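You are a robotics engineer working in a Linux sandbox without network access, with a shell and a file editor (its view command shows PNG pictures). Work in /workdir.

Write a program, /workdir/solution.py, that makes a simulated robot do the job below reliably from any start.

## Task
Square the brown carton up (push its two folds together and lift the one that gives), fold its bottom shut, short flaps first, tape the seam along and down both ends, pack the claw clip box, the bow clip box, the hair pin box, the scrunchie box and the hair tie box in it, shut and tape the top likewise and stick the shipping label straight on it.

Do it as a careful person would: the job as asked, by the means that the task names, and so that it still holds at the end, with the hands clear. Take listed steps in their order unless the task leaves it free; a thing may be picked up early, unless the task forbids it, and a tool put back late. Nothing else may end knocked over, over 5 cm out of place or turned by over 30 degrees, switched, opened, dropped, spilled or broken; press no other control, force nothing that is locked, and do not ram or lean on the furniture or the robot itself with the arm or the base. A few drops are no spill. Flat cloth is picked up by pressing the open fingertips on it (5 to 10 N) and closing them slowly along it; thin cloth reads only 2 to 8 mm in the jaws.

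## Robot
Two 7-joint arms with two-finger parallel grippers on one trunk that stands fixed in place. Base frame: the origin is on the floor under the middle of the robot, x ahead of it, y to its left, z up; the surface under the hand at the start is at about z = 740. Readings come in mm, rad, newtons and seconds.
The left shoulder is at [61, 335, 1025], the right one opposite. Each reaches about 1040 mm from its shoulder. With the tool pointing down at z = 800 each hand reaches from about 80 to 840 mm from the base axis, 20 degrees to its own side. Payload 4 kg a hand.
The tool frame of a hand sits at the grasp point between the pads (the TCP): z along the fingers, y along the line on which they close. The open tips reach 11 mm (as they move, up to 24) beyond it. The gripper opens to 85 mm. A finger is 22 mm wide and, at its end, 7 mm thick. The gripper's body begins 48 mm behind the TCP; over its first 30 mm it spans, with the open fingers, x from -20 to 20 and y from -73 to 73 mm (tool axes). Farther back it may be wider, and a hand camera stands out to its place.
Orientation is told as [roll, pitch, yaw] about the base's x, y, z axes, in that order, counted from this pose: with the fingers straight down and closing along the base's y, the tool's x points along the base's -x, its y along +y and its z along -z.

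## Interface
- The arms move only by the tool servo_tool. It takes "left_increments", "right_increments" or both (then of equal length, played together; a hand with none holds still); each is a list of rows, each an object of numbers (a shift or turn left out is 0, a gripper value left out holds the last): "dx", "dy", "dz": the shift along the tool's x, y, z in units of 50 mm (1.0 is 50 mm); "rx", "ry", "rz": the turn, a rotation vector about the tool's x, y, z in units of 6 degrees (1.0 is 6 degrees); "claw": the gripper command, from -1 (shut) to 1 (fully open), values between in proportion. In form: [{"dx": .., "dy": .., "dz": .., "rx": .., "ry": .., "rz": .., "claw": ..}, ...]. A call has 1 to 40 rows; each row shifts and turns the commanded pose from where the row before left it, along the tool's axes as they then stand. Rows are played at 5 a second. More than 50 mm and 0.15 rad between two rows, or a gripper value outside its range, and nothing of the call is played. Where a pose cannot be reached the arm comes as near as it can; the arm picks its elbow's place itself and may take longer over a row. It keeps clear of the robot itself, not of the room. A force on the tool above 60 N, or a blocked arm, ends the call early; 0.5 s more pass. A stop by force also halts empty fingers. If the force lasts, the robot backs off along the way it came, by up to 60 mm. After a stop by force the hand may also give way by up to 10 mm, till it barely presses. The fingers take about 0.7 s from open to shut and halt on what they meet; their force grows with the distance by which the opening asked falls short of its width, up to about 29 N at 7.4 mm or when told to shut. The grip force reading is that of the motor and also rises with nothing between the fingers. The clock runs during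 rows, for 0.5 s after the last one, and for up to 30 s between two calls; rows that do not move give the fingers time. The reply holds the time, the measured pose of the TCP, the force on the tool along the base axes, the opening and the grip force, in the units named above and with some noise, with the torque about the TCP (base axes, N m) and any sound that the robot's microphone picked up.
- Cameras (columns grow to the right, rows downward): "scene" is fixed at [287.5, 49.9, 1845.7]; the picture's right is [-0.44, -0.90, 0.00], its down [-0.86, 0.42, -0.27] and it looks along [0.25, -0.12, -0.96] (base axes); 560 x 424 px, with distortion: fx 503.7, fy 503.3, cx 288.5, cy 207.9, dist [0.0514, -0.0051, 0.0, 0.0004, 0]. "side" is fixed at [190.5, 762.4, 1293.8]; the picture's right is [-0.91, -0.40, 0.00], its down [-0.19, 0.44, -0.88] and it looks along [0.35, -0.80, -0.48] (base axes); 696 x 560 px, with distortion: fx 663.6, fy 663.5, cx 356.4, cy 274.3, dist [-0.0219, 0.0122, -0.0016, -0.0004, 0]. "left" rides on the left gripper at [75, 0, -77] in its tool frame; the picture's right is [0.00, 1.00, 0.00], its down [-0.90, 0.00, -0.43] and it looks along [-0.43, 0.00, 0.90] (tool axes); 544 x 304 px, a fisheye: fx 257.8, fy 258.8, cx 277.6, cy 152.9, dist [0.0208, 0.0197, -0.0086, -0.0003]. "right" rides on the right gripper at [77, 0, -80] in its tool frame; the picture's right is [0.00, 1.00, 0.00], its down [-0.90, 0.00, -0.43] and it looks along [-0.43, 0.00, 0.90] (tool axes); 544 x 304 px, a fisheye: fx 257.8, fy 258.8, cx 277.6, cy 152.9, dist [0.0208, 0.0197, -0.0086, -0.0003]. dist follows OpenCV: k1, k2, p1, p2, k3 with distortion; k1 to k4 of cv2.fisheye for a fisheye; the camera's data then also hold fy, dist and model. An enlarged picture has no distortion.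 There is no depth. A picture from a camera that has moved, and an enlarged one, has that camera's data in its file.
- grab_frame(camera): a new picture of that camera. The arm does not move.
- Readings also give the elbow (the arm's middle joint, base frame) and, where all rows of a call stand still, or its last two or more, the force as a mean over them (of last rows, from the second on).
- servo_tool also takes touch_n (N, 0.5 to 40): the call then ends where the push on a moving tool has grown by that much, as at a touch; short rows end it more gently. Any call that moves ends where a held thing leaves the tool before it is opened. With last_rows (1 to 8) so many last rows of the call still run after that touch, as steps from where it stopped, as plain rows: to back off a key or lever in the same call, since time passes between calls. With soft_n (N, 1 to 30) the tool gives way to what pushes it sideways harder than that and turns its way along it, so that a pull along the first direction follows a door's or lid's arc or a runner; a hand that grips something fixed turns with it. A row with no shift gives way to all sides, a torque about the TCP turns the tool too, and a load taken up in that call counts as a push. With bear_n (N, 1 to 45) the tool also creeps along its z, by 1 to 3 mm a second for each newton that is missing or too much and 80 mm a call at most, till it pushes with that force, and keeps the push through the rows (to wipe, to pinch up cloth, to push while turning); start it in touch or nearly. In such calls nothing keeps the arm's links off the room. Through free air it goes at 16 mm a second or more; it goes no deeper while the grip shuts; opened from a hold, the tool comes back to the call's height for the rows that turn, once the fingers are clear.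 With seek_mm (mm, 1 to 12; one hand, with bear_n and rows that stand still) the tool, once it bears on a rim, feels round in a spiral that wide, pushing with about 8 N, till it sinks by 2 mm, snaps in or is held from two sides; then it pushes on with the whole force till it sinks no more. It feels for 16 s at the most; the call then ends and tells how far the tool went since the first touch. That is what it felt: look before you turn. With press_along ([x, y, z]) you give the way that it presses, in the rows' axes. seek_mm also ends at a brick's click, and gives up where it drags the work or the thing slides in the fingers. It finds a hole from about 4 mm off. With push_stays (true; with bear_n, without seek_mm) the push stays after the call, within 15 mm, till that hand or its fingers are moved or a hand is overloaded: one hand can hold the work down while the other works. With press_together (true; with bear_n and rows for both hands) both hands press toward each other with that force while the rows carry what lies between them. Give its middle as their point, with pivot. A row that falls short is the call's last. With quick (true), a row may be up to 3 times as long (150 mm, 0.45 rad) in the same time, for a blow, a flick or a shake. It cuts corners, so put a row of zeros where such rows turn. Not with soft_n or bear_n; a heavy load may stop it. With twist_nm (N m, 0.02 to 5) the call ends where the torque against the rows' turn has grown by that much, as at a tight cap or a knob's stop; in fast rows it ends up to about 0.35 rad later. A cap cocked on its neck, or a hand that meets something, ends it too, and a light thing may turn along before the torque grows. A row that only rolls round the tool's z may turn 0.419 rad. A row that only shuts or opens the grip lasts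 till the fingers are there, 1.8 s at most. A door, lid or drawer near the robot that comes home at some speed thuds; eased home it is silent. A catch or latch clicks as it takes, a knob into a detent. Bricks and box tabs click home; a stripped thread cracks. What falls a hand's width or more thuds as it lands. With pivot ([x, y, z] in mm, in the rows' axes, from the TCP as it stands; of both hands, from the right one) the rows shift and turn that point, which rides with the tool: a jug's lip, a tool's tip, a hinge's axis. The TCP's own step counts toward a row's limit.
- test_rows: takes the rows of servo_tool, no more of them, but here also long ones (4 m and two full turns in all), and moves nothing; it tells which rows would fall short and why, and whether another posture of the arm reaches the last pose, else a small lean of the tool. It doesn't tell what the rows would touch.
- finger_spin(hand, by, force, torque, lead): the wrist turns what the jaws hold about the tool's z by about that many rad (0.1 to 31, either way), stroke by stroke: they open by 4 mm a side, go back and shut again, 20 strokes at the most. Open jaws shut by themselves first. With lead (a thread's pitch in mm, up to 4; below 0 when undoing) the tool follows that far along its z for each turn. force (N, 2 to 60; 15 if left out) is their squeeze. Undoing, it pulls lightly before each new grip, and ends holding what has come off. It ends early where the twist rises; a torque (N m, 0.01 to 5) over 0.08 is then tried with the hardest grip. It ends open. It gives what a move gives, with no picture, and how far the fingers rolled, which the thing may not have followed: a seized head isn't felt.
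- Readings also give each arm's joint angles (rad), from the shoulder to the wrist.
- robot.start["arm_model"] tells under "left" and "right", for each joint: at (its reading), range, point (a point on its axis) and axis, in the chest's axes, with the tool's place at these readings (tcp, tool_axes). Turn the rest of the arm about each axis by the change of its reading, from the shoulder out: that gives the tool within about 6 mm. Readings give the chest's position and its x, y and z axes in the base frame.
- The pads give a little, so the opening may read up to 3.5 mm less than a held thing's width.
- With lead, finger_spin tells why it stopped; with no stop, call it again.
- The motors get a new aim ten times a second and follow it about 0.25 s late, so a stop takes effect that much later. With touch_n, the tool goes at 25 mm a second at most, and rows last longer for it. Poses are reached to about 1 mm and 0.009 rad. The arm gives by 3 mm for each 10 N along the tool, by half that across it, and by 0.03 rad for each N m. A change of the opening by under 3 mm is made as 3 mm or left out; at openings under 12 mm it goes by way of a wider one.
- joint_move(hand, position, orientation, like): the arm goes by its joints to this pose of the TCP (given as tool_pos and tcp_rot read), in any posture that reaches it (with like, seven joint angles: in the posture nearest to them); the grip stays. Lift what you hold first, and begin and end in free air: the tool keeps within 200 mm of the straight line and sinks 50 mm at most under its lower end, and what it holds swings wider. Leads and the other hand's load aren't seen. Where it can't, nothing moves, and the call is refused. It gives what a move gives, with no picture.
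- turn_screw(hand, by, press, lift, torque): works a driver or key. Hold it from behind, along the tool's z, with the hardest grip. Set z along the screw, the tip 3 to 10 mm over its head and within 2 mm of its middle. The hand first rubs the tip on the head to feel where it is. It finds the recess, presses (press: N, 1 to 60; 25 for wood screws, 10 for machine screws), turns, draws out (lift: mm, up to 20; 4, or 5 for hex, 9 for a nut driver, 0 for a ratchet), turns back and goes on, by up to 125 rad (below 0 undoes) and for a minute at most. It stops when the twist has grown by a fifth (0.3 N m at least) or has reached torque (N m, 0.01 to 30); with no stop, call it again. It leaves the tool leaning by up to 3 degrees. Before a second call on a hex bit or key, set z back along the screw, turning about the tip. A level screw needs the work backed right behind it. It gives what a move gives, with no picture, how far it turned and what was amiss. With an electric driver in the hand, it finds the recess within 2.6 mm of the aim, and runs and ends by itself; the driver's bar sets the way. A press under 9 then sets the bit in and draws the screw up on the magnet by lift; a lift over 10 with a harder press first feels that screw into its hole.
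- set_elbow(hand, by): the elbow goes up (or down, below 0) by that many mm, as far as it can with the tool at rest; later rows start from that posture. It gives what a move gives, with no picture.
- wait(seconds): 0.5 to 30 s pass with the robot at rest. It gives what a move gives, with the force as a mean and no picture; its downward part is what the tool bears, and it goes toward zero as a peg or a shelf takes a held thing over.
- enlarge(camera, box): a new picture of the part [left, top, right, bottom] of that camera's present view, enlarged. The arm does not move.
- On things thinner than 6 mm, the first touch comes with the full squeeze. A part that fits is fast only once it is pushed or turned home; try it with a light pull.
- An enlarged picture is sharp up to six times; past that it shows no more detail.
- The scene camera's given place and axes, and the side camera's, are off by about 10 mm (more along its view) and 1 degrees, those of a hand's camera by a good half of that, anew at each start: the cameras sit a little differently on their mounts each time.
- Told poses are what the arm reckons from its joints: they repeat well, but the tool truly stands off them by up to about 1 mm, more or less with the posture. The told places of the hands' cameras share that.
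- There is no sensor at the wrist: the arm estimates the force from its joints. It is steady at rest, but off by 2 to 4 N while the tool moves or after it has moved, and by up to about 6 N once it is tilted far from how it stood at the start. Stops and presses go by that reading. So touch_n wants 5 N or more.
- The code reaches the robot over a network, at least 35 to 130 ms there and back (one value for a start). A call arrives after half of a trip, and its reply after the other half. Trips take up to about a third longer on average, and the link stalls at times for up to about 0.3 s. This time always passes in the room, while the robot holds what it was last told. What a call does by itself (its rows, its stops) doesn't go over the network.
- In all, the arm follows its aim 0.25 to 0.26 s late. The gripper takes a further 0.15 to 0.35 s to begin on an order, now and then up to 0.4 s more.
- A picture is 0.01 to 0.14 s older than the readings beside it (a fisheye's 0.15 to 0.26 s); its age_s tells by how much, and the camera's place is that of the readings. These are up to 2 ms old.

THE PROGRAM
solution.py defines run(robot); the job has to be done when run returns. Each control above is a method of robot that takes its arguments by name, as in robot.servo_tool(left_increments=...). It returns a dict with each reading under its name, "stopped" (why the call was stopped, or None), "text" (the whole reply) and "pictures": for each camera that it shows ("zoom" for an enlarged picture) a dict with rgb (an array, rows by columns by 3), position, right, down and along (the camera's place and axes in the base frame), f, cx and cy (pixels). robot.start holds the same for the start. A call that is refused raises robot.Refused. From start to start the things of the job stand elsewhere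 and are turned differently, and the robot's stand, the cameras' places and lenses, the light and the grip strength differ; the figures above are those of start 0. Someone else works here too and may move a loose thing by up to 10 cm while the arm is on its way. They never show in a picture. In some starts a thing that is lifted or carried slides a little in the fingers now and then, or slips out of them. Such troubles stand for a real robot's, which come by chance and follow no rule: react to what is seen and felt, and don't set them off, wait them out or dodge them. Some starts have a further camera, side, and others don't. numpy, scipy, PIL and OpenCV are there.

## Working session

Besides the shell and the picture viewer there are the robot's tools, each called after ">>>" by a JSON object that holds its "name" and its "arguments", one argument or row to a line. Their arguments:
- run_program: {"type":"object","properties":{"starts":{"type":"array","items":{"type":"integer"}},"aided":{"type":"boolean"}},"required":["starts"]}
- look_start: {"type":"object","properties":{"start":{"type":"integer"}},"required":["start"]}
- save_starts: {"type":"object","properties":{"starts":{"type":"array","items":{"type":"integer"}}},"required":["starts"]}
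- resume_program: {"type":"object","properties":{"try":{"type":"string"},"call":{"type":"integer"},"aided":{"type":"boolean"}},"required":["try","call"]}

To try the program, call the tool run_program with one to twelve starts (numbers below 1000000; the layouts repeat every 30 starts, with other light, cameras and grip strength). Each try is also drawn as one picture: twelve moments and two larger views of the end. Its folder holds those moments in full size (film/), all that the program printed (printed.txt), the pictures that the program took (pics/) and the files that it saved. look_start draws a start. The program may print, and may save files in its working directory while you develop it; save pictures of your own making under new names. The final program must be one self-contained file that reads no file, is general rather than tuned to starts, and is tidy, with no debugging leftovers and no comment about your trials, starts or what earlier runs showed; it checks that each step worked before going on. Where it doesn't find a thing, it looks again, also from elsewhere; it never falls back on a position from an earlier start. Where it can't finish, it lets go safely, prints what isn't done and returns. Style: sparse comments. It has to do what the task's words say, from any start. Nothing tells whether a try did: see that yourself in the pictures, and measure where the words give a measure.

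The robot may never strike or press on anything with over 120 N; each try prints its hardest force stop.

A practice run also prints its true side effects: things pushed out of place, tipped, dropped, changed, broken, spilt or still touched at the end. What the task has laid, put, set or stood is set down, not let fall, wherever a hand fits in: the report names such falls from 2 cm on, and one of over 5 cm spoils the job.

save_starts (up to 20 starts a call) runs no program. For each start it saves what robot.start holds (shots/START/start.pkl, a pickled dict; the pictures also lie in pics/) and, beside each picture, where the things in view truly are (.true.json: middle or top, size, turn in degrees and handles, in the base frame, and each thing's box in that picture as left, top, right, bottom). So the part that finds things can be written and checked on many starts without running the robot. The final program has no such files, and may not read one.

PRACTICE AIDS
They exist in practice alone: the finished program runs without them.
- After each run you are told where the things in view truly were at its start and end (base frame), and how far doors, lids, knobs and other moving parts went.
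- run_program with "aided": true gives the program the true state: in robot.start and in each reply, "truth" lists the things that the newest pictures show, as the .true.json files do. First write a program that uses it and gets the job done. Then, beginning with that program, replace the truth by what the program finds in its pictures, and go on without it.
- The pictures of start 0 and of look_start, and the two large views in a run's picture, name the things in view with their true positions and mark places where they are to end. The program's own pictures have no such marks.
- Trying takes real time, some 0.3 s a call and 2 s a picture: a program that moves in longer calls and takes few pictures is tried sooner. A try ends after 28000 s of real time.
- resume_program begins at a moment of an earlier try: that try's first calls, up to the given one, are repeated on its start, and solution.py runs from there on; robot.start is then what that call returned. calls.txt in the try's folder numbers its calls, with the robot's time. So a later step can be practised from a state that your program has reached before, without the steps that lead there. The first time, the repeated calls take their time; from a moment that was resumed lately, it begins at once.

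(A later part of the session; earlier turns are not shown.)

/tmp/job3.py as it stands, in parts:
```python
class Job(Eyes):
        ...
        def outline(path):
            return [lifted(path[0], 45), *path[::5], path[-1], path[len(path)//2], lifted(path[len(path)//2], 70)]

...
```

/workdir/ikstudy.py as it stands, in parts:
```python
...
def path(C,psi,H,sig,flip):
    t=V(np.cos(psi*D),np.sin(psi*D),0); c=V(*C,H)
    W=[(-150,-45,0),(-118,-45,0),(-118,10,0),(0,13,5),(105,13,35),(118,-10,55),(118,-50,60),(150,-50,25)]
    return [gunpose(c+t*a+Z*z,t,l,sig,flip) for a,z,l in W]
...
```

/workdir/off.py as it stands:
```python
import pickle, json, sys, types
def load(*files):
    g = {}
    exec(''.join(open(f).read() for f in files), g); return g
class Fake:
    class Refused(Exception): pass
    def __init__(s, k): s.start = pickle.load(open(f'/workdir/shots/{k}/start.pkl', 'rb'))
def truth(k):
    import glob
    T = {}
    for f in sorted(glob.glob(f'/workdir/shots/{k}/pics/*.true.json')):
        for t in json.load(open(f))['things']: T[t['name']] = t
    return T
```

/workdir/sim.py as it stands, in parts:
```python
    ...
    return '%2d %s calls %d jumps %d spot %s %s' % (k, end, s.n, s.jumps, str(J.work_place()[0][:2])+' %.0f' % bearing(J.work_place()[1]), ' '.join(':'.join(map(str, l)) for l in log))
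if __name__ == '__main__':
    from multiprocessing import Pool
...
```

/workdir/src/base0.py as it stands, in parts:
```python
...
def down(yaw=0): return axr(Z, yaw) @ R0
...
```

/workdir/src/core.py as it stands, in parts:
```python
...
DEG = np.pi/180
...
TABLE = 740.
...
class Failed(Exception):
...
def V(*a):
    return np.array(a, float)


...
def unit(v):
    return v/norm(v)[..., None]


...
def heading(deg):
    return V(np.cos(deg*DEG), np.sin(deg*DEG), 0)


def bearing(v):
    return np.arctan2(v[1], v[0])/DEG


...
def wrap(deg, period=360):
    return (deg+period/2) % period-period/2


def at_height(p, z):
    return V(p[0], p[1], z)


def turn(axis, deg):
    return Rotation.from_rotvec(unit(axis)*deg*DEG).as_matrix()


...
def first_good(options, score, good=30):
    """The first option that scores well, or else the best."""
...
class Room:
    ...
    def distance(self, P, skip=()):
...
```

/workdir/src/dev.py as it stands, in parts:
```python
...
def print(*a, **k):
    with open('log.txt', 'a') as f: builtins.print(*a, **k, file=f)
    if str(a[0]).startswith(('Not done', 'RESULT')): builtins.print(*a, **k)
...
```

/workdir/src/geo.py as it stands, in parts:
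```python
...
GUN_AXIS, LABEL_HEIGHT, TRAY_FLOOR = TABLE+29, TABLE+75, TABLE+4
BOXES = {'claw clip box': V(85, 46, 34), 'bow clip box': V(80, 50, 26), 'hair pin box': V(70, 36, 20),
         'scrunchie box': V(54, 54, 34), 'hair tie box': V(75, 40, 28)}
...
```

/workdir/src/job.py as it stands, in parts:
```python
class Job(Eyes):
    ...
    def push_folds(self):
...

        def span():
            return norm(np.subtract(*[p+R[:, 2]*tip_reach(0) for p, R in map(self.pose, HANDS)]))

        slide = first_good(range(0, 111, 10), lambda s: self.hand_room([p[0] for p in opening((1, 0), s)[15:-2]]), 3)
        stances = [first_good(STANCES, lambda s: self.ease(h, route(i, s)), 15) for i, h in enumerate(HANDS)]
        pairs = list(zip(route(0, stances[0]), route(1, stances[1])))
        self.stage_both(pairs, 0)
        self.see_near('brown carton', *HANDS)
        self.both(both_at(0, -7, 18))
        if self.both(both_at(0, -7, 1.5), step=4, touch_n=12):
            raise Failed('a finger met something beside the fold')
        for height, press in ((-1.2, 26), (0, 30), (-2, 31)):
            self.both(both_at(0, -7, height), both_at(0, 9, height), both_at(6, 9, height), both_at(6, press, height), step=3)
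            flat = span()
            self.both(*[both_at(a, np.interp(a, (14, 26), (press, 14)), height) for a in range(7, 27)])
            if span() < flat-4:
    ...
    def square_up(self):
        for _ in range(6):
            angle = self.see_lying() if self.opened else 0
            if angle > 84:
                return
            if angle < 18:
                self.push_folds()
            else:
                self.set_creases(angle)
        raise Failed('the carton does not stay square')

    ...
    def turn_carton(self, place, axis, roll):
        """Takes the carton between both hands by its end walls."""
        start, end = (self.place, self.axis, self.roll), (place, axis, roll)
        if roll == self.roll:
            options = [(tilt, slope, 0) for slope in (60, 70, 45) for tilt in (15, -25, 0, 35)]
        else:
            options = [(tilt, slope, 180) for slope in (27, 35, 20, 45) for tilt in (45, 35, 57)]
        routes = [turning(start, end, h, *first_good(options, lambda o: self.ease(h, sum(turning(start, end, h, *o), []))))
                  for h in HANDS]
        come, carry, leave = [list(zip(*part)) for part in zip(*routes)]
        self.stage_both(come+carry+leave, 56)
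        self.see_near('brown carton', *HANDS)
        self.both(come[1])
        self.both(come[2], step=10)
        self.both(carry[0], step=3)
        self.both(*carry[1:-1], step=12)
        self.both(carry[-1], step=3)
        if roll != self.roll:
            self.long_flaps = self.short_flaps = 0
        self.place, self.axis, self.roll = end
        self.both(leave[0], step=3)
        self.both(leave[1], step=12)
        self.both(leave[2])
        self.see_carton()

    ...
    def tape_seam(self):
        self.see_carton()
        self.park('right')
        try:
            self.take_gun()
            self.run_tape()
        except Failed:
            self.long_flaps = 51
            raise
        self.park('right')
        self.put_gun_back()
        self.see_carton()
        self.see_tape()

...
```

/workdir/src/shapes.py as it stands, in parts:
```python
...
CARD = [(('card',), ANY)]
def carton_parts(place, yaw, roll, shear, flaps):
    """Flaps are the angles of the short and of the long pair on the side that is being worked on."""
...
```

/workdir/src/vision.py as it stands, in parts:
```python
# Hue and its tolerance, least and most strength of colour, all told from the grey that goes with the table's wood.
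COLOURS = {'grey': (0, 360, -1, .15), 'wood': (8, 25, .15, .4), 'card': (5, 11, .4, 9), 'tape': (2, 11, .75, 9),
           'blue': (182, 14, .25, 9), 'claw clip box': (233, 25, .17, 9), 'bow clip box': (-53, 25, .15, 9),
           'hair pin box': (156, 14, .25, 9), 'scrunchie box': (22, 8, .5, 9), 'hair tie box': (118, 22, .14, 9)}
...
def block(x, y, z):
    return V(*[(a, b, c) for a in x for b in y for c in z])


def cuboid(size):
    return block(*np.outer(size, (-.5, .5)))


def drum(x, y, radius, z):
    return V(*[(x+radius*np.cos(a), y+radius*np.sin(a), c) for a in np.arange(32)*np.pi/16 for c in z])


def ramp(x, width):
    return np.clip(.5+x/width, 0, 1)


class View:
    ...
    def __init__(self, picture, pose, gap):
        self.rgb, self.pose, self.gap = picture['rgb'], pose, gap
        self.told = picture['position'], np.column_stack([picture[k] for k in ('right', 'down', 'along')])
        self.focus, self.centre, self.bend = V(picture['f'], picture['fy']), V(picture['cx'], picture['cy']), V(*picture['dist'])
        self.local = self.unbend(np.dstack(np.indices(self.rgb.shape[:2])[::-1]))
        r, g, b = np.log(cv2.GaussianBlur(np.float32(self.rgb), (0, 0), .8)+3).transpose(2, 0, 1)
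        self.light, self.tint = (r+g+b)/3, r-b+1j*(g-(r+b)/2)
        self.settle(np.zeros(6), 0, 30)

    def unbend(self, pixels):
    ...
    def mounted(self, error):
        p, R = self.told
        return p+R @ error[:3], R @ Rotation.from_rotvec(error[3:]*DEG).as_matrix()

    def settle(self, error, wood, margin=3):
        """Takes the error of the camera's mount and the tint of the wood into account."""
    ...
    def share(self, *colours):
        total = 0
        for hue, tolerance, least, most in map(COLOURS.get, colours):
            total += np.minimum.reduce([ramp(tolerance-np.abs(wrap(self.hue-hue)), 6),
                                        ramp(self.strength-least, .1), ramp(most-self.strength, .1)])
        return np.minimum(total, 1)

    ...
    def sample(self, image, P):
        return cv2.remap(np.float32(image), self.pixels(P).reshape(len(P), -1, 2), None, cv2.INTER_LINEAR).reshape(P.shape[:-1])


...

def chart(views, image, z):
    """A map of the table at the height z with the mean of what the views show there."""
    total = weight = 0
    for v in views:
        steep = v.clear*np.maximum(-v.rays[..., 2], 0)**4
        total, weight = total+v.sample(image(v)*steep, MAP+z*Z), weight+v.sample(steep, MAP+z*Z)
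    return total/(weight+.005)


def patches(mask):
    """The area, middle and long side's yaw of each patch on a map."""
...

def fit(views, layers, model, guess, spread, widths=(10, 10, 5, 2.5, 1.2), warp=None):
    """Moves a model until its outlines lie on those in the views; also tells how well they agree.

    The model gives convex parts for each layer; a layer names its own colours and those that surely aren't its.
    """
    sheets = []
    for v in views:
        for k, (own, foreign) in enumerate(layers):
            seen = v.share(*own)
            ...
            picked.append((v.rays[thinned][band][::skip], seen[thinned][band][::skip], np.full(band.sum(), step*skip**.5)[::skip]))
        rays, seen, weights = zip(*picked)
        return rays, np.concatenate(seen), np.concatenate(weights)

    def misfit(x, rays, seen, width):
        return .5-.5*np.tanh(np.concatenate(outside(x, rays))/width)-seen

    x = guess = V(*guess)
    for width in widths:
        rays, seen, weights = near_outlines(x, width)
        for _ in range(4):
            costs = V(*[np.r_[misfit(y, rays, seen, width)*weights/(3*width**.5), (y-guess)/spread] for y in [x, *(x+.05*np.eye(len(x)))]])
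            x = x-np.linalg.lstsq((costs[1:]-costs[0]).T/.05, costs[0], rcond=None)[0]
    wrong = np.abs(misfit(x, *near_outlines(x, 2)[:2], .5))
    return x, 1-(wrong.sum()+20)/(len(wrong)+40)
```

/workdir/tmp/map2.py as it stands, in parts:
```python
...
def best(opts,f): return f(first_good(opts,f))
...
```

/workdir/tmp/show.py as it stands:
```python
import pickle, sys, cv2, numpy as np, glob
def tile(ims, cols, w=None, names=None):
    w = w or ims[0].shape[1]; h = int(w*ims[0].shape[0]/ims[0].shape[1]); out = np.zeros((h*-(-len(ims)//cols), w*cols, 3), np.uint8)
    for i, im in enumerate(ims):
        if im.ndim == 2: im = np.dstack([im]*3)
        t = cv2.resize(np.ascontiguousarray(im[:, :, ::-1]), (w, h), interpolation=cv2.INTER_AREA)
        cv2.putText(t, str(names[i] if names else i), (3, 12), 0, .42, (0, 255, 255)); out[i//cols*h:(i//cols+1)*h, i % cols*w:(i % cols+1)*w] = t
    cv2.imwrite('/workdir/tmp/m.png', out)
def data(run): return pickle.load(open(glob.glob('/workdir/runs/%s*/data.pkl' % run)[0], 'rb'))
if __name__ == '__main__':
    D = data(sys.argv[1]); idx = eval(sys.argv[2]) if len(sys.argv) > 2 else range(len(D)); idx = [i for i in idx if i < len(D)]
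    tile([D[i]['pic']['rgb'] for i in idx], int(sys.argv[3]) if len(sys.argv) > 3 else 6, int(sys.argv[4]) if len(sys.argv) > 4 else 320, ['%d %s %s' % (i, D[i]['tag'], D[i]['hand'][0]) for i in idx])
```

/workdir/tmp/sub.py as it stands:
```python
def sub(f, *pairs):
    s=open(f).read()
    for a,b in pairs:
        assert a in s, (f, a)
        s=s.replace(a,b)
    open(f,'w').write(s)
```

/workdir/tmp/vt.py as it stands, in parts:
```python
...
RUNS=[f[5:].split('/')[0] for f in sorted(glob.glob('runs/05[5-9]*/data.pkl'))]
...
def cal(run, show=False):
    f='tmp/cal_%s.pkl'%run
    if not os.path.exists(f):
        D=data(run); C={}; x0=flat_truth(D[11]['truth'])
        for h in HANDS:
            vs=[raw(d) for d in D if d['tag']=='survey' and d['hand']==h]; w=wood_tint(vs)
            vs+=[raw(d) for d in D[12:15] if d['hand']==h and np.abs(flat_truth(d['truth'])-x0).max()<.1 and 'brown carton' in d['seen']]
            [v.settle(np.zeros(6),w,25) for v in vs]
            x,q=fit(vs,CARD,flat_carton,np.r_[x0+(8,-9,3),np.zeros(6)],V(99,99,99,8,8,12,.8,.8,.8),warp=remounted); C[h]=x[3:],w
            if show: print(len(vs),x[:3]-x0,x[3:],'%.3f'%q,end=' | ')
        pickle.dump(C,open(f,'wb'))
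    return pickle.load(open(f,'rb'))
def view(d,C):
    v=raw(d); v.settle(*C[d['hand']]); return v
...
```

View /workdir/tmp/m.png

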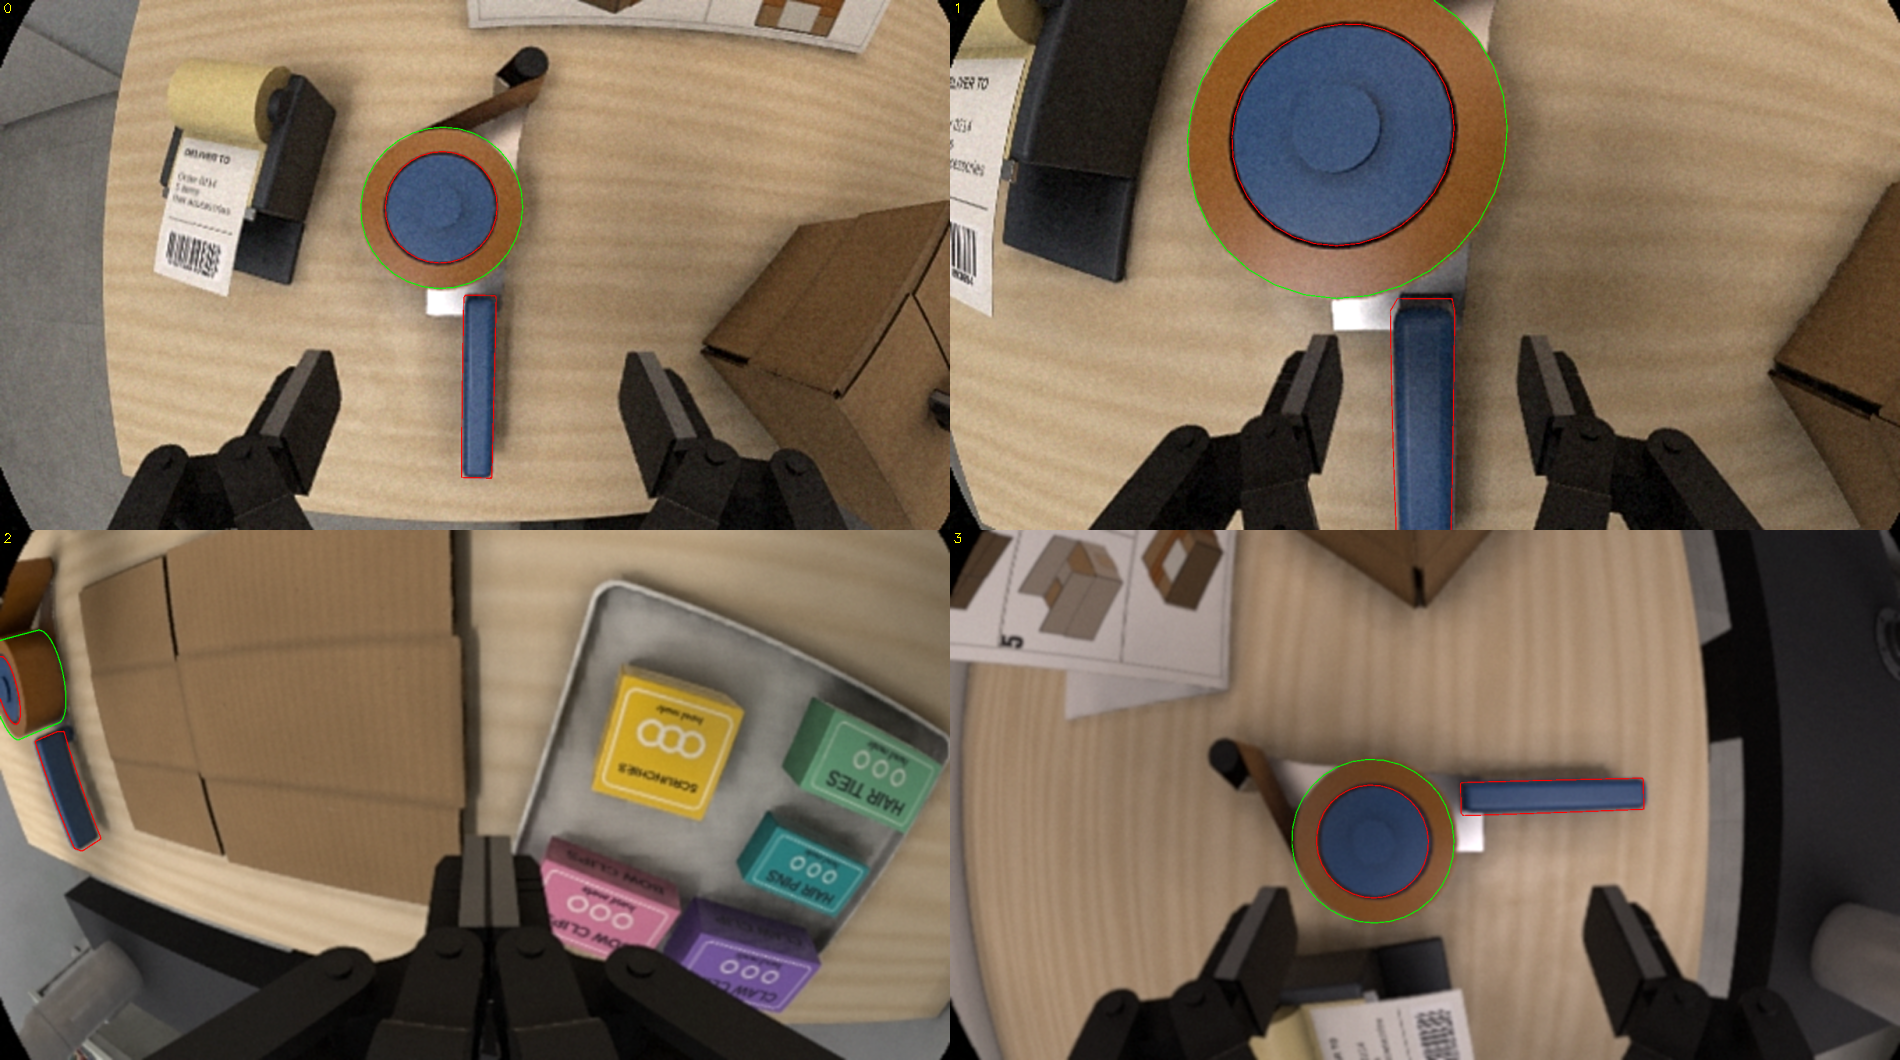

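```bash
cd /workdir
python3 - <<'EOF'
import sys; sys.path.insert(0,'tmp')
from show import *
D=data('056_start67'); idx=[]
for i,d in enumerate(D):
    g=d['truth']['blue tape gun']
    if i>20: print(i,d['tag'][4:],d['hand'][0],[int(x) for x in g['centre']],int(g['yaw']),g['tilt'],[int(x) for x in g['handles'][0]],'blue tape gun' in d['seen'],end=' | ')
    if g['tilt']>30 and 'blue tape gun' in d['seen']: idx.append(i)
tile([D[i]['pic']['rgb'] for i in idx[:12]],4,480,idx)
EOF
ls runs/057_start67 runs/058_start67 runs/058_start67/pics | head -50
```

```text
21 grip l [526, 297, 799] -5 0 [431, 288, 799] False | 22 carton l [514, 189, 786] -16 90 [427, 215, 758] False | 23 gun l [514, 189, 786] -16 90 [427, 215, 758] False | 24 carton l [513, 182, 786] -17 90 [426, 208, 758] False | 25 gun l [513, 182, 786] -17 90 [426, 208, 758] False | 26 grip l [513, 183, 1101] -81 91 [529, 189, 1195] True | 27 carton l [525, 191, 769] -17 0 [430, 202, 769] False | 28 tape r [525, 191, 769] -17 0 [430, 202, 769] False | 29 tape l [525, 191, 769] -17 0 [430, 202, 769] True | 30 carton l [525, 191, 769] -17 0 [430, 202, 769] False | 31 carton l [525, 191, 769] -17 0 [430, 202, 769] False | 32 carton l [523, 219, 769] -5 0 [428, 210, 769] False | 33 carton l [523, 219, 769] -5 0 [428, 210, 769] False | 34 carton l [523, 219, 769] -5 0 [428, 210, 769] False | 35 carton r [523, 219, 769] -5 0 [428, 210, 769] False | 36 box r [523, 219, 769] -5 0 [428, 210, 769] True | 37 carton r [523, 219, 769] -5 0 [428, 210, 769] False | 38 box r [523, 219, 769] -5 0 [428, 210, 769] True | 39 carton r [523, 219, 769] -5 0 [428, 210, 769] False | 40 box r [523, 219, 769] -5 0 [428, 210, 769] True | 41 carton r [523, 219, 769] -5 0 [428, 210, 769] False | 42 box r [523, 219, 769] -5 0 [428, 210, 769] True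 | 43 carton r [523, 219, 769] -5 0 [428, 210, 769] False | 44 box r [523, 219, 769] -5 0 [428, 210, 769] False | 45 carton r [523, 219, 769] -5 0 [428, 210, 769] False | 46 box r [523, 219, 769] -5 0 [428, 210, 769] False | 47 carton l [523, 219, 769] -5 0 [428, 210, 769] False | 48 carton l [523, 219, 769] -5 0 [428, 210, 769] False | 49 carton l [523, 219, 769] -5 0 [428, 210, 769] False | 50 gun l [523, 219, 769] -5 0 [428, 210, 769] False | 51 grip l [517, 197, 1101] -71 90 [534, 201, 1194] True | runs/057_start67:
calls.txt
film
film.png
pics
printed.txt
solution.py

runs/058_start67:
calls.txt
film
film.png
pics
printed.txt
solution.py

runs/058_start67/pics:
208_left.json
208_left.png
210_left.json
210_left.png
212_left.json
212_left.png
214_left.json
214_left.png
216_left.json
216_left.png
218_left.json
218_left.png
220_left.json
220_left.png
222_left.json
222_left.png
224_left.json
224_left.png
226_left.json
226_left.png
228_left.json
228_left.png
230_left.json
230_left.png
233_left.json
233_left.png
235_left.json
235_left.png
```

View /workdir/tmp/m.png

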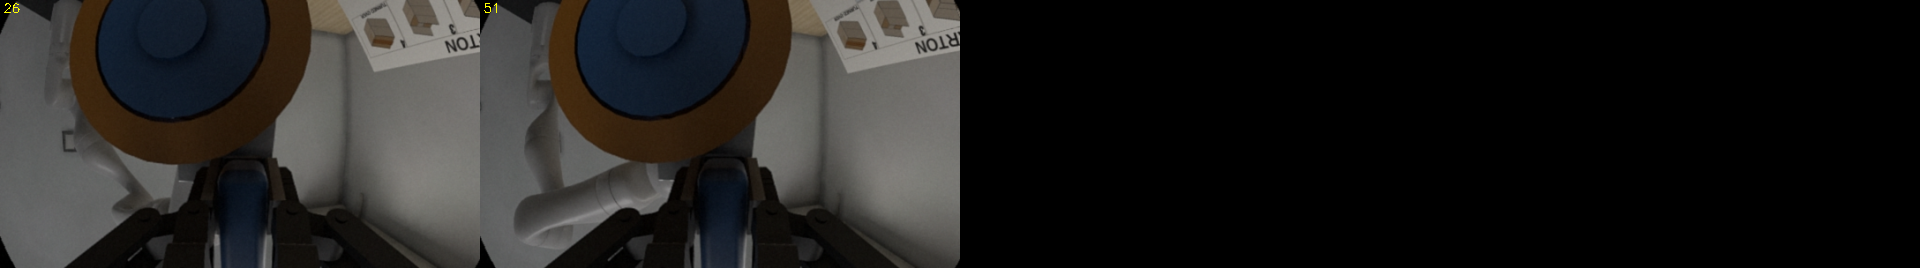

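```bash
cd /workdir && python3 - <<'EOF'
import sys; sys.path.insert(0,'tmp')
from show import *
D=data('056_start67')
ims=[np.uint8(np.clip(D[i]['pic']['rgb']*1.5,0,255)) for i in (22,23,25)]
for r in ('057','058'):
    f=sorted(glob.glob(f'runs/{r}_start67/film/*'))[-1]; print(f)
f=sorted(glob.glob('runs/058_start67/pics/*.png'))
ims+=[np.uint8(np.clip(cv2.imread(x)[:,:,::-1]*1.5,0,255)) for x in f[-1:]]
ims+=[cv2.imread(sorted(glob.glob(f'runs/{r}_start67/film/*'))[-1])[:,:,::-1] for r in ('057','058')]
tile(ims,3,630)
EOF
```

```text
runs/057_start67/film/11_382s.png
runs/058_start67/film/11_397s.png
```

View /workdir/tmp/m.png

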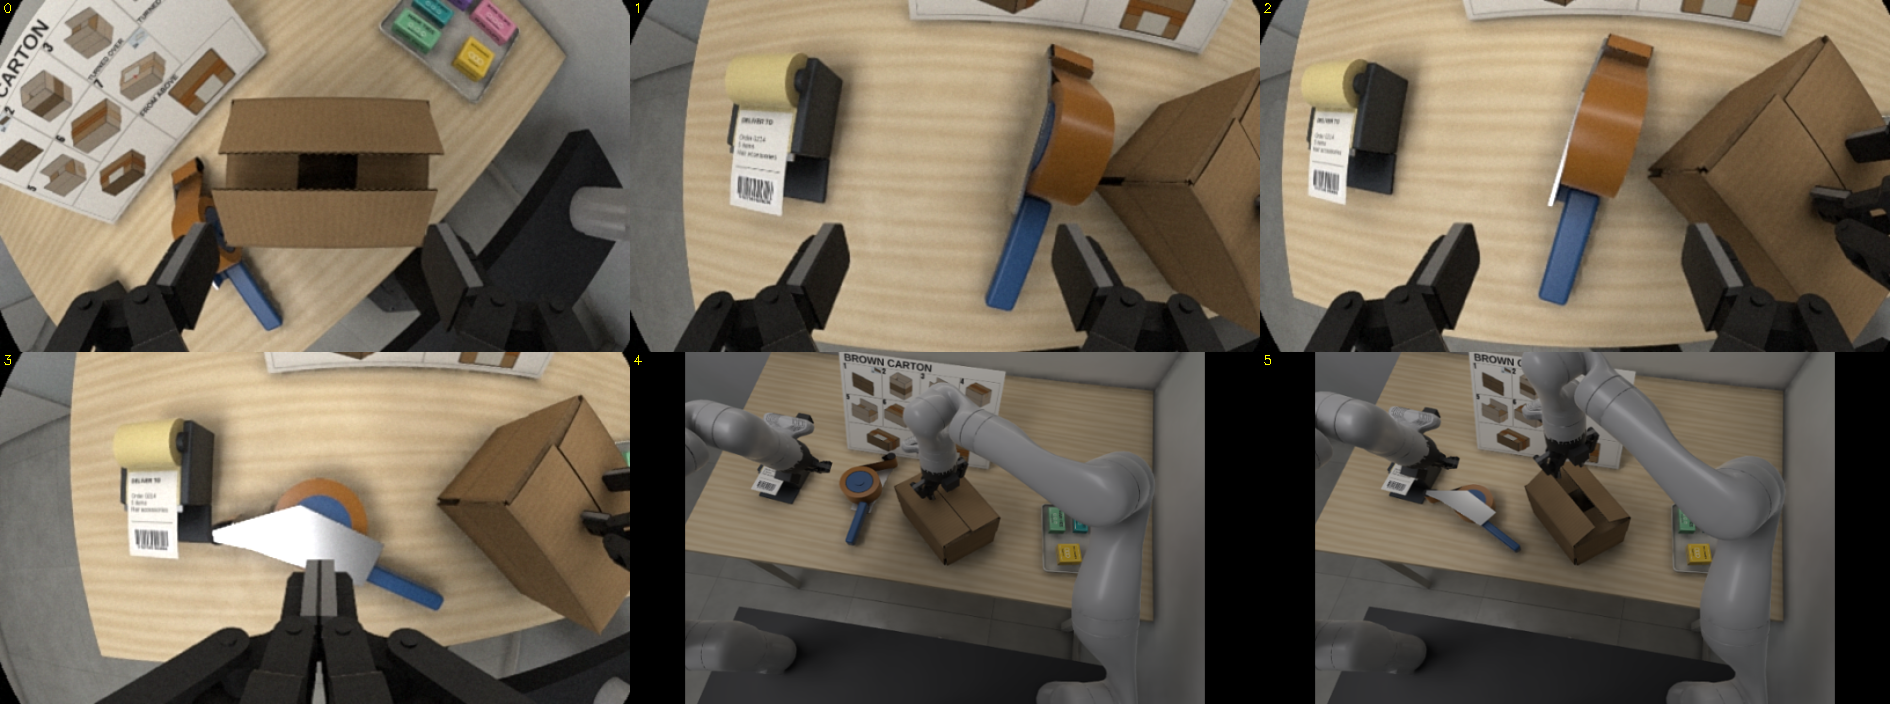

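```bash
cd /workdir && cat >> src/shapes.py <<'EOF'


def fit_carton(views, place, yaw, roll, shear, flaps, give):
    """Gives x, y, yaw, shear and the four flaps' angles."""
    return fit(views, CARD, lambda x: [carton_parts(x, x[2], roll, x[3], x[4:])], (*place[:2], yaw, shear, *flaps), V(99, 99, 30, *give))
EOF
cat >> tmp/vt.py <<'EOF'
def carton_truth(d):
    T=d['truth']; c=T['brown carton']; roll=d['me']['roll']; n='brown carton '; side='bottom' if roll<180 else 'top'
    if not all(n+k in T for k in ('back wall','left wall')): return None
    m=(V(*c['centre'])+T[n+'back wall']['centre'])/2; yaw=c['yaw']
    if roll in (90,270): yaw=bearing(d['me']['axis'])+wrap(yaw-bearing(d['me']['axis']),180)
    return V(m[0],m[1],yaw,T[n+'left wall']['now'],*[T.get(n+k+' '+side+' flap',{'now':0})['now'] for k in ('left','right','front','back')])
EOF
cat > tmp/v3.py <<'EOF'
from vt import *
from multiprocessing import Pool
def job(run):
    D=data(run); C=cal(run); rng=np.random.default_rng(0); out=[]
    for i,d in enumerate(D):
        if d['tag'] in ('see_lying','see_carton') and (not out or out[-1][0]!=i-1): idx=[i]
        elif i>14 and i+1<len(D) and d['tag'] in ('see_near','see_tape') and D[i+1]['tag']==d['tag'] and d['hand']!=D[i+1]['hand'] and D[i-1]['tag']!=d['tag']: idx=[i,i+1]
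        else: continue
        t=carton_truth(D[idx[-1]]); roll=d['me']['roll']
        if t is None: continue
        g=t+rng.normal(0,1,8)*(8,8,3,10 if roll==0 else 1,4,4,6,6); t0=time.time()
        x,q=fit_carton([view(D[k],C) for k in idx],g,g[2],roll,g[3],g[4:],(30 if roll==0 else 1.5,5,5,10,10))
        out.append((i,'%d%s r%d e%s f%s q%.2f'%(i,d['tag'][4]+str(len(idx)),roll,(x-t)[:4].round().astype(int),(x-t)[4:].round().astype(int),q)))
    return run+'\n'+' | '.join(o[1] for o in out).replace('  ',' ').replace('[ ','[')
if __name__=='__main__':
    with Pool(2) as p:
        for r in p.imap(job,sys.argv[1:]): print(r)
EOF
export OMP_NUM_THREADS=1; time python3 tmp/v3.py 059_start41 059_start58
```

```text
059_start41
15l1 r0 e[1 0 0 0] f[-1 2 12 6] q0.90 | 17n2 r0 e[1 0 0 0] f[-2 -2 -8 0] q0.88 | 19c1 r0 e[1 4 0 -3] f[0 5 -4 -2] q0.92 | 20n2 r0 e[0 0 0 1] f[0  0 -10 -1] q0.91 | 22c1 r90 e[1 -1 0 0] f[0 0 1 0] q0.90 | 23n2 r90 e[1 0 0 1] f[-2 2 0 0] q0.89 | 25c1 r90 e[0 0 0 -1] f[0 0 1 -1] q0.91 | 27n2 r90 e[1 0 0 0] f[-2 -4 -1 -1] q0.89 | 29c1 r90 e[2 -1 1 0] f[3 -9 -2 2] q0.92 | 30n2 r90 e[1 0 0 -1] f[-3 4 -1 -1] q0.88 | 32c1 r90 e[2 0 1 0] f[-5 3 -1 1] q0.90 | 38c1 r90 e[2 -1 1 0] f[-2 -3 1 6] q0.90 | 39t2 r90 e[1 0 0 0] f[2 4 -3 -4] q0.89 | 41n2 r90 e[1 -1 0 0] f[-9 2 -3 2] q0.91 | 43c1 r90 e[1 0 0 0] f[6 3 5 7] q0.89 | 44n2 r90 e[1 0 0 0] f[-1 -3 -5 4] q0.90 | 46c1 r180 e[0 -1 1 0] f[0 3 -3 6] q0.90 | 47n2 r180 e[0 0 0 -1] f[0 1 -2 12] q0.91 | 49c1 r270 e[0 0 1 0] f[0 0 0 1] q0.92 | 50n2 r270 e[1 0 0 -1] f[2 6 1 1] q0.87 | 52c1 r270 e[0 0 0 0] f[0 1 0 1] q0.90 | 54n2 r270 e[1 -1 0 1] f[1 0 0 -2] q0.86 | 56c1 r270 e[0 0 0 0] f[0 0 -1 1] q0.91 | 61c1 r270 e[0 1 0 0] f[-1 1 -2 1] q0.91 | 66c1 r270 e[0 1 0 0] f[-1 1 -2 1] q0.92 | 71c1 r270 e[1 -1 0 0] f[0 0 0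 0] q0.92 | 76c1 r270 e[0 0 0 0] f[0 0 -1 1] q0.92 | 81c1 r270 e[1 1 1 1] f[0 0 -1 1] q0.92 | 82n2 r270 e[1 0 0 0] f[-2 -4 -3 -1] q0.87 | 84c1 r270 e[-2 3 0 0] f[-7 -4 -5 4] q0.91 | 85n2 r270 e[1 0 0 1] f[7 1 -1 -1] q0.86 | 87c1 r270 e[1 0 0 0] f[4 -4 0 0] q0.92 | 93c1 r270 e[1 -1 1 1] f[-3 -2 -6 -2] q0.90 | 94t2 r270 e[0 0 0 0] f[-6 -3 17 6] q0.86 | 100c1 r270 e[1 0 1 0] f[0 -3 -12  9] q0.89
059_start58
16l1 r0 e[0 1 0 0] f[0 0 7 8] q0.92 | 18n2 r0 e[1 2 -1 1] f[0 -6 -6 -2] q0.88 | 20c1 r0 e[1 -2 0 1] f[0 2 -4 -2] q0.94 | 21n2 r0 e[0 -1 0 0] f[-2 -2 -11  2] q0.85 | 23c1 r90 e[1 -1 0 0] f[0 0 0 0] q0.94 | 24n2 r90 e[1 1 0 1] f[-5 4 -1 4] q0.90 | 26c1 r90 e[0 0 0 0] f[0 0 1 -1] q0.90 | 28n2 r90 e[2 1 -1 0] f[-2 -1 -1 0] q0.92 | 30c1 r90 e[2 -2 0 1] f[3 -9 -1 1] q0.91 | 31n2 r90 e[0 0 0 -2] f[-3 4 -1 2] q0.89 | 33c1 r90 e[1 -1 0 0] f[-5 3 -1 0] q0.95 | 38c1 r90 e[0 -1 0 0] f[-2 -3 -1 0] q0.95 | 43c1 r90 e[1 0 0 0] f[2 4 -1 0] q0.94 | 49c1 r90 e[0 0 0 0] f[-9 2 -3 1] q0.91 | 50t2 r90 e[1 1 -1 0] f[6 3 5 7] q0.89 | 52n2 r90 e[1 0 0 0] f[-1 -3 -2 2] q0.89 | 54c1 r90 e[1 0 0 0] f[1 5 0 6] q0.92 | 55n2 r90 e[1 0 1 0] f[1 2 2 8] q0.86 | 57c1 r180 e[1 -2 0 0] f[-3 4 -1 1] q0.95 | 58n2 r180 e[-1 0 0 -1] f[-2 -2  1 -14] q0.89 | 60c1 r270 e[0 0 0 0] f[0 0 1 0] q0.93 | 61n2 r270 e[2 0 -1 -1] f[3 6 1 -1] q0.90 | 63c1 r270 e[0 -1 0 0] f[0 -1 0 0] q0.91 | 65n2 r270 e[0 0 1 1] f[-1 -1 1 -2] q0.84 | 67c1 r270 e[-2 0 1 0] f[-1 0 -2 1] q0.89 | 69c1 r270 e[-1 0 1 0] f[0 0 -2 0] q0.90
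real	0m12.563s
user	0m21.213s
sys	0m0.352s
```

```bash
cd /workdir
python3 - <<'EOF'
import sys; sys.path.insert(0,'tmp')
from show import *
D=data('059_start41'); T=D[-1]['truth']
print({n[13:]:t['now'] for n,t in T.items() if 'flap' in n}); print({n:(t['centre'],t['foot_top_z']) for n,t in T.items() if 'box' in n or 'label' in n})
EOF
cat > src/shapes.py <<'EOF'


ANY = tuple(COLOURS)
ON_TABLE, TUMBLED, IN_FINGERS = V(99, 99, .01, .01, .01, 30), V(99, 99, 30, 20, 20, 30), V(30, .7, 30, .5, 20, .5)
GOOD = .8


def carton_parts(place, yaw, roll, shear, flaps):
    """Flaps holds the angles of the short and the long pair on the side that is being worked on."""
    side, walls, parts = V(np.cos(shear*DEG), 0, np.sin(shear*DEG)), [], []
    bottom, top = (flaps, (0,)*4) if roll < 180 else ((90,)*4, flaps)
    for k, sign in enumerate((-1, 1, -1, 1)):
        along, half, hinge, out, middle = (side, 75, 41.7, np.cross(Y, side), 105*X) if k < 2 else (X, 105, 45.5, Z, 75*side)
        out, middle = sign*out, sign*(middle+1.75*out)
        walls.append(middle+cuboid((2*half+1.7, 2*hinge, 3.5)) @ V(along, Y, out))
        for end, angle in ((-Y, bottom[k]*DEG), (Y, top[k]*DEG)):
            c, s = np.cos(angle), np.sin(angle)
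            parts.append(middle+hinge*end+block((3-half, half-3), (0, 75.7), (-1.75, 1.75)) @ V(along, c*end-s*out, s*end+c*out))
    height = {90: 121, 270: 47.5}.get(roll, 3.5+75*side[2])
    R = turn(Z, yaw) @ turn(X, -roll)
    return [at_height(place, TABLE+height)+part @ R.T for part in [np.concatenate(walls)]+parts]


def fit_carton(views, place, yaw, roll, shear, flaps, give):
    """Finds x, y, yaw, shear and the flaps' angles; give tells how far off the shear and each angle may be."""
    x, agree = fit(views, [(('card',), ANY)], lambda x: [carton_parts(x, x[2], roll, x[3], x[4:])],
                   (*place[:2], yaw, shear, *flaps), V(99, 99, 30, *give))
    return (at_height(x, TABLE), heading(x[2]), roll, x[3], x[4:]), agree


def fit_mount(views):
    """Finds how a camera sits on its mount, and the flat carton with it, from the carton's outline."""

    def remounted(x, view, parts):
        p, R = view.mounted(x[3:])
        return [view.place+(part-p) @ R @ view.axes.T for part in parts]

    _, middle, yaw = largest(views, TABLE, 'card')
    return fit(views, [(('card',), ANY)], lambda x: [carton_parts(x, x[2], 0, 2, (0,)*4)],
               (*middle[:2], wrap(yaw+90, 180)-90, *[0]*6), V(99, 99, 30, 8, 8, 12, .8, .8, .8), remounted)


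def fit_body(views, layers, parts, pose, spread=ON_TABLE, axes=np.eye(3)):
    """Spread tells how far the pose may shift along these axes and turn about them."""

    def moved(x):
        return pose[0]+axes @ x[:3], Rotation.from_rotvec(axes @ x[3:]*DEG).as_matrix() @ pose[1]

    def model(x):
        p, R = moved(x)
        return [[p+part @ R.T for part in layer] for layer in parts]

    x, agree = fit(views, layers, model, np.zeros(6), spread)
    return moved(x), agree


def fit_box(views, name, pose, spread=ON_TABLE):
    return fit_body(views, [((name,), ANY)], [[cuboid(BOXES[name])]], pose, spread)


def fit_label(views, pose):
    return fit_body(views, [(('white',), ('wood', 'card'))], [[cuboid((100, 70, .2))]], pose)


GUN_HANDLE, GUN_ROLL = block((-296.5, -167.5), (19, 41), (-15, 15)), drum(-106.5, 56.5, 53.7, (-24, 24))


def fit_gun(views, pose, spread=ON_TABLE, axes=np.eye(3)):
    facing = unit(views[0].place-pose[0]-pose[1] @ GUN_ROLL.mean(0)) @ pose[1][:, 2]
    hub = [drum(-106.5, 56.5, 37.2, [24.5*np.sign(facing)])]*int(abs(facing) > .5)
    layers = (('blue',), ('wood', 'tape')), (('blue', 'tape'), ('wood',))
    return fit_body(views, layers, [[GUN_HANDLE]+hub, [GUN_HANDLE, GUN_ROLL]], pose, spread, axes)


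def best_fit(fits):
    """The first of these fits that agrees well with the pictures, or else the best."""
    return first_good(fits, lambda found: found[1], .88)


def search_box(views, name, floor_at):
    _, middle, yaw = largest(views, TABLE+25, name)
    for spread in (ON_TABLE, TUMBLED)[:len(views)]:
        for lying in (np.eye(3), turn(X, 90), turn(Z, 90) @ turn(Y, 90)):
            pose = at_height(middle, floor_at(middle)+np.abs(lying[2]) @ BOXES[name]/2), turn(Z, yaw) @ lying
            yield fit_box(views, name, pose, spread)


def search_gun(views):
    blue = [patch for patch in patches(chart(views, TABLE+40, 'blue') > .4) if patch[0] > 900]
    for _, handle, yaw in sorted(blue, key=lambda patch: -patch[0])[:3]:
        beyond = handle+np.outer((1, -1), 130*heading(yaw))[:, None]+drum(0, 0, 40, [40])
        yaw += 180*np.argmax(sum(v.sample(v.share('tape'), beyond).sum(1) for v in views))
        for over, lift in ((0, 0), (180, 0), (90, 0), (-90, 12))[:4 if len(views) > 1 else 1]:
            R = turn(Z, yaw) @ turn(Y, -lift) @ turn(X, over)
            yield fit_gun(views, (at_height(handle, GUN_AXIS+lift)-R @ GUN_HANDLE.mean(0), R), TUMBLED if over else ON_TABLE)


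def search_label(views):
    found = [patch for patch in patches(chart(views, LABEL_HEIGHT, 'white') > .5) if patch[1][1] > 0 and 2000 < patch[0] < 12000]
    for _, middle, yaw in sorted(found, key=lambda patch: abs(patch[0]-6500))[:4]:
        yield fit_label(views, (at_height(middle, LABEL_HEIGHT), turn(Z, wrap(yaw, 180))))


def search_leaflet(views):
    sheet = block((-210, 210), (-96, -94), [0])
    parts = [[np.r_[sheet, sheet+V(0, 172, 265)], block((-210, 210), (-96, 96), (0, 1))]]
    paper = np.uint8(chart(views, TABLE, 'grey') > .8)
    middle = largest_patch(cv2.morphologyEx(paper, cv2.MORPH_OPEN, np.ones((9, 9))))
    return parts, middle
EOF
python3 - <<'EOF'
import sys; sys.path.insert(0,'/workdir/tmp')
from sub import sub
sub('/workdir/src/vision.py',
("COLOURS = {'grey': (0, 360, -1, .15), ", "COLOURS = {'grey': (0, 360, -1, .15), 'white': (0, 360, -1, .15), "),
("""        for hue, tolerance, least, most in map(COLOURS.get, colours):
            total += np.minimum.reduce([ramp(tolerance-np.abs(wrap(self.hue-hue)), 6),
                                        ramp(self.strength-least, .1), ramp(most-self.strength, .1)])
""", """        for colour in colours:
            hue, tolerance, least, most = COLOURS[colour]
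            total += np.minimum.reduce([ramp(tolerance-np.abs(wrap(self.hue-hue)), 6), ramp(self.strength-least, .1),
                                        ramp(most-self.strength, .1), self.bright+(colour != 'white')])
"""),
("        self.settle(np.zeros(6), 0, 30)\n", "        self.bright = ramp(self.light-np.percentile(self.light, 80)+.5, .3)\n        self.settle(np.zeros(6), 0, 30)\n"),
("""def chart(views, image, z):
    \"\"\"A map of the table at the height z with the mean of what the views show there.\"\"\"""", """def chart(views, z, *colours):
    \"\"\"A map of how much of these colours the views show at the height z.\"\"\""""),
("v.sample(image(v)*steep", "v.sample(v.share(*colours)*steep"),
("def fit(views, layers, model, guess, spread, widths=(10, 10, 5, 2.5, 1.2), warp=None):", """def largest(views, z, *colours):
    found = patches(chart(views, z, *colours) > .5)
    if not found:
        raise Failed(f'no {colours[0]} in sight')
    return max(found, key=lambda patch: patch[0])


def fit(views, layers, model, guess, spread, warp=None):"""),
("for width in widths:", "for width in (10, 10, 5, 2.5, 1.2):"),
("            x = x-np.linalg.lstsq((costs[1:]-costs[0]).T/.05, costs[0], rcond=None)[0]\n", """            step = np.linalg.lstsq((costs[1:]-costs[0]).T/.05, costs[0], rcond=None)[0]
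            x = x-step/max(1, np.abs(step).max()/(2*width))
"""))
sub('/workdir/tmp/vt.py', ("x,q=fit(vs,CARD,flat_carton,np.r_[x0+(8,-9,3),np.zeros(6)],V(99,99,99,8,8,12,.8,.8,.8),warp=remounted)", "x,q=fit_mount(vs)"))
EOF
rm -f tmp/cal_*; cat > tmp/v1.py <<'EOF'
from vt import *
ims=[]
for run in RUNS:
    C=cal(run,True); print(run); D=data(run); vs=[view(d,C) for d in D[:12]]
    m=np.dstack([chart(vs,TABLE,'wood'),chart(vs,TABLE,'grey'),chart(vs,LABEL_HEIGHT,'white')]); ims.append(np.uint8(255*np.clip(m,0,1))[::-1,::-1])
tile(ims[:12],4,470)
EOF
python3 tmp/v1.py
```

```text
{'left bottom flap': 89.8, 'front bottom flap': 90.1, 'left top flap': 92.1, 'back bottom flap': 89.9, 'front top flap': 90.1, 'right bottom flap': 89.7, 'back top flap': 90.1, 'right top flap': 93.2}
{'claw clip box': ([539.0, -17.0, 761.0], [744.0, 778.0]), 'bow clip box': ([543.0, -18.0, 791.0], [777.0, 804.0]), 'hair pin box': ([494.0, 31.0, 757.0], [747.0, 767.0]), 'scrunchie box': ([490.0, 35.0, 784.0], [767.0, 801.0]), 'hair tie box': ([526.0, 1.0, 817.0], [803.0, 831.0]), 'shipping label': ([493.0, 26.0, 835.0], [835.0, 835.0]), 'label feeder': ([684.0, 500.0, 793.0], [740.0, 846.0])}
7 [ 0.5  1.  -0.1] [  6.2   2.1 -19.5  -0.6  -0.2  -0.1] 0.971 | 6 [-0.6  0.6 -0.5] [ 6.7  2.8 10.  -1.   0.5  0.1] 0.970 | 055_start0
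7 [-0.9 -1.  -0.2] [-0.2 -7.8 -5.2 -0.9 -0.5  0.8] 0.969 | 6 [ 0.1  1.  -0.8] [ 1.5 -3.3 -6.1 -0.2 -0.3  0.2] 0.972 | 056_start61
8 [-0.2 -1.2  0.5] [ 6.2 -0.7 -9.2 -0.3 -0.6 -0. ] 0.971 | 6 [ 0.9 -1.1  0.8] [-5.  -9.3 -9.6  0.3 -0.9  0.2] 0.959 | 056_start62
6 [ 2.1 -1.2  1. ] [ 0.8 -5.6 -3.5 -0.2 -0.3 -0.5] 0.969 | 6 [ 2.2 -0.4  0.1] [ 1.8 -2.4  4.6 -0.1  0.5 -0.1] 0.967 | 056_start64
7 [ 0.8 -0.3 -0.1] [ 4.8  1.1 -2.5 -0.3 -0.9 -0.2] 0.970 | 6 [-1.   0.2 -0.3] [ 3.9  1.4 -1.5  0.3 -0.3  0.1] 0.968 | 056_start67
8 [ 0.  -1.4 -0.1] [-3.9  4.5 -3.6 -0.4 -0.2 -0.2] 0.967 | 7 [ 0.4 -1.2  0.3] [ 0.1  0.2 -8.  -0.2 -0.1 -0.4] 0.966 | 059_start31
6 [ 1.9 -1.6  0.9] [ 2.6 -2.5  0.2 -0.5 -0.2 -0.3] 0.967 | 6 [1.2 0.6 0.5] [ 3.1 -4.3 10.  -0.2  0.2 -0.2] 0.959 | 059_start32
7 [ 0.8 -0.5  0.5] [  1.9  -4.6 -10.1  -0.4  -0.8   0.3] 0.973 | 6 [ 2.2 -0.9  0.3] [ 2.4  7.3  5.5 -0.2 -0.2  0.2] 0.968 | 059_start33
8 [ 0.8 -3.3 -0.2] [ 2.5 -2.6 -1.4 -0.4  0.   0.5] 0.969 | 7 [-0.7 -0.6  0. ] [ 1.2 -0.7 -1.9 -0.1 -0.2 -0.1] 0.972 | 059_start38
8 [ 0.8  0.5 -0.3] [  2.6  -1.4 -14.4   0.5  -0.1  -0.4] 0.961 | 7 [ 1.9 -0.6 -0.9] [ 1.   1.   3.6 -0.2  0.4  0.2] 0.964 | 059_start41
7 [ 1.  -1.2  0.5] [ 3.  -3.  -3.4 -0.3 -0.3 -0.2] 0.973 | 6 [ 2.1  0.5 -0.1] [ 9.2 -3.2 -2.6 -0.3 -0.3  0.4] 0.971 | 059_start45
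7 [ 0.7 -2.8  0.6] [-1.1  1.4 -8.7 -1.  -0.2 -0.2] 0.967 | 6 [1.7 1.1 0.2] [ 4.9 -6.5  0.6 -0.2  0.3  0.2] 0.964 | 059_start51
7 [ 1.5 -0.1  0.4] [  4.6   1.2 -11.1  -0.3  -0.4   0.3] 0.968 | 6 [-0.7 -2.   0.9] [ 2.2  1.  -8.3 -0.1 -0.3 -0.2] 0.947 | 059_start58
```

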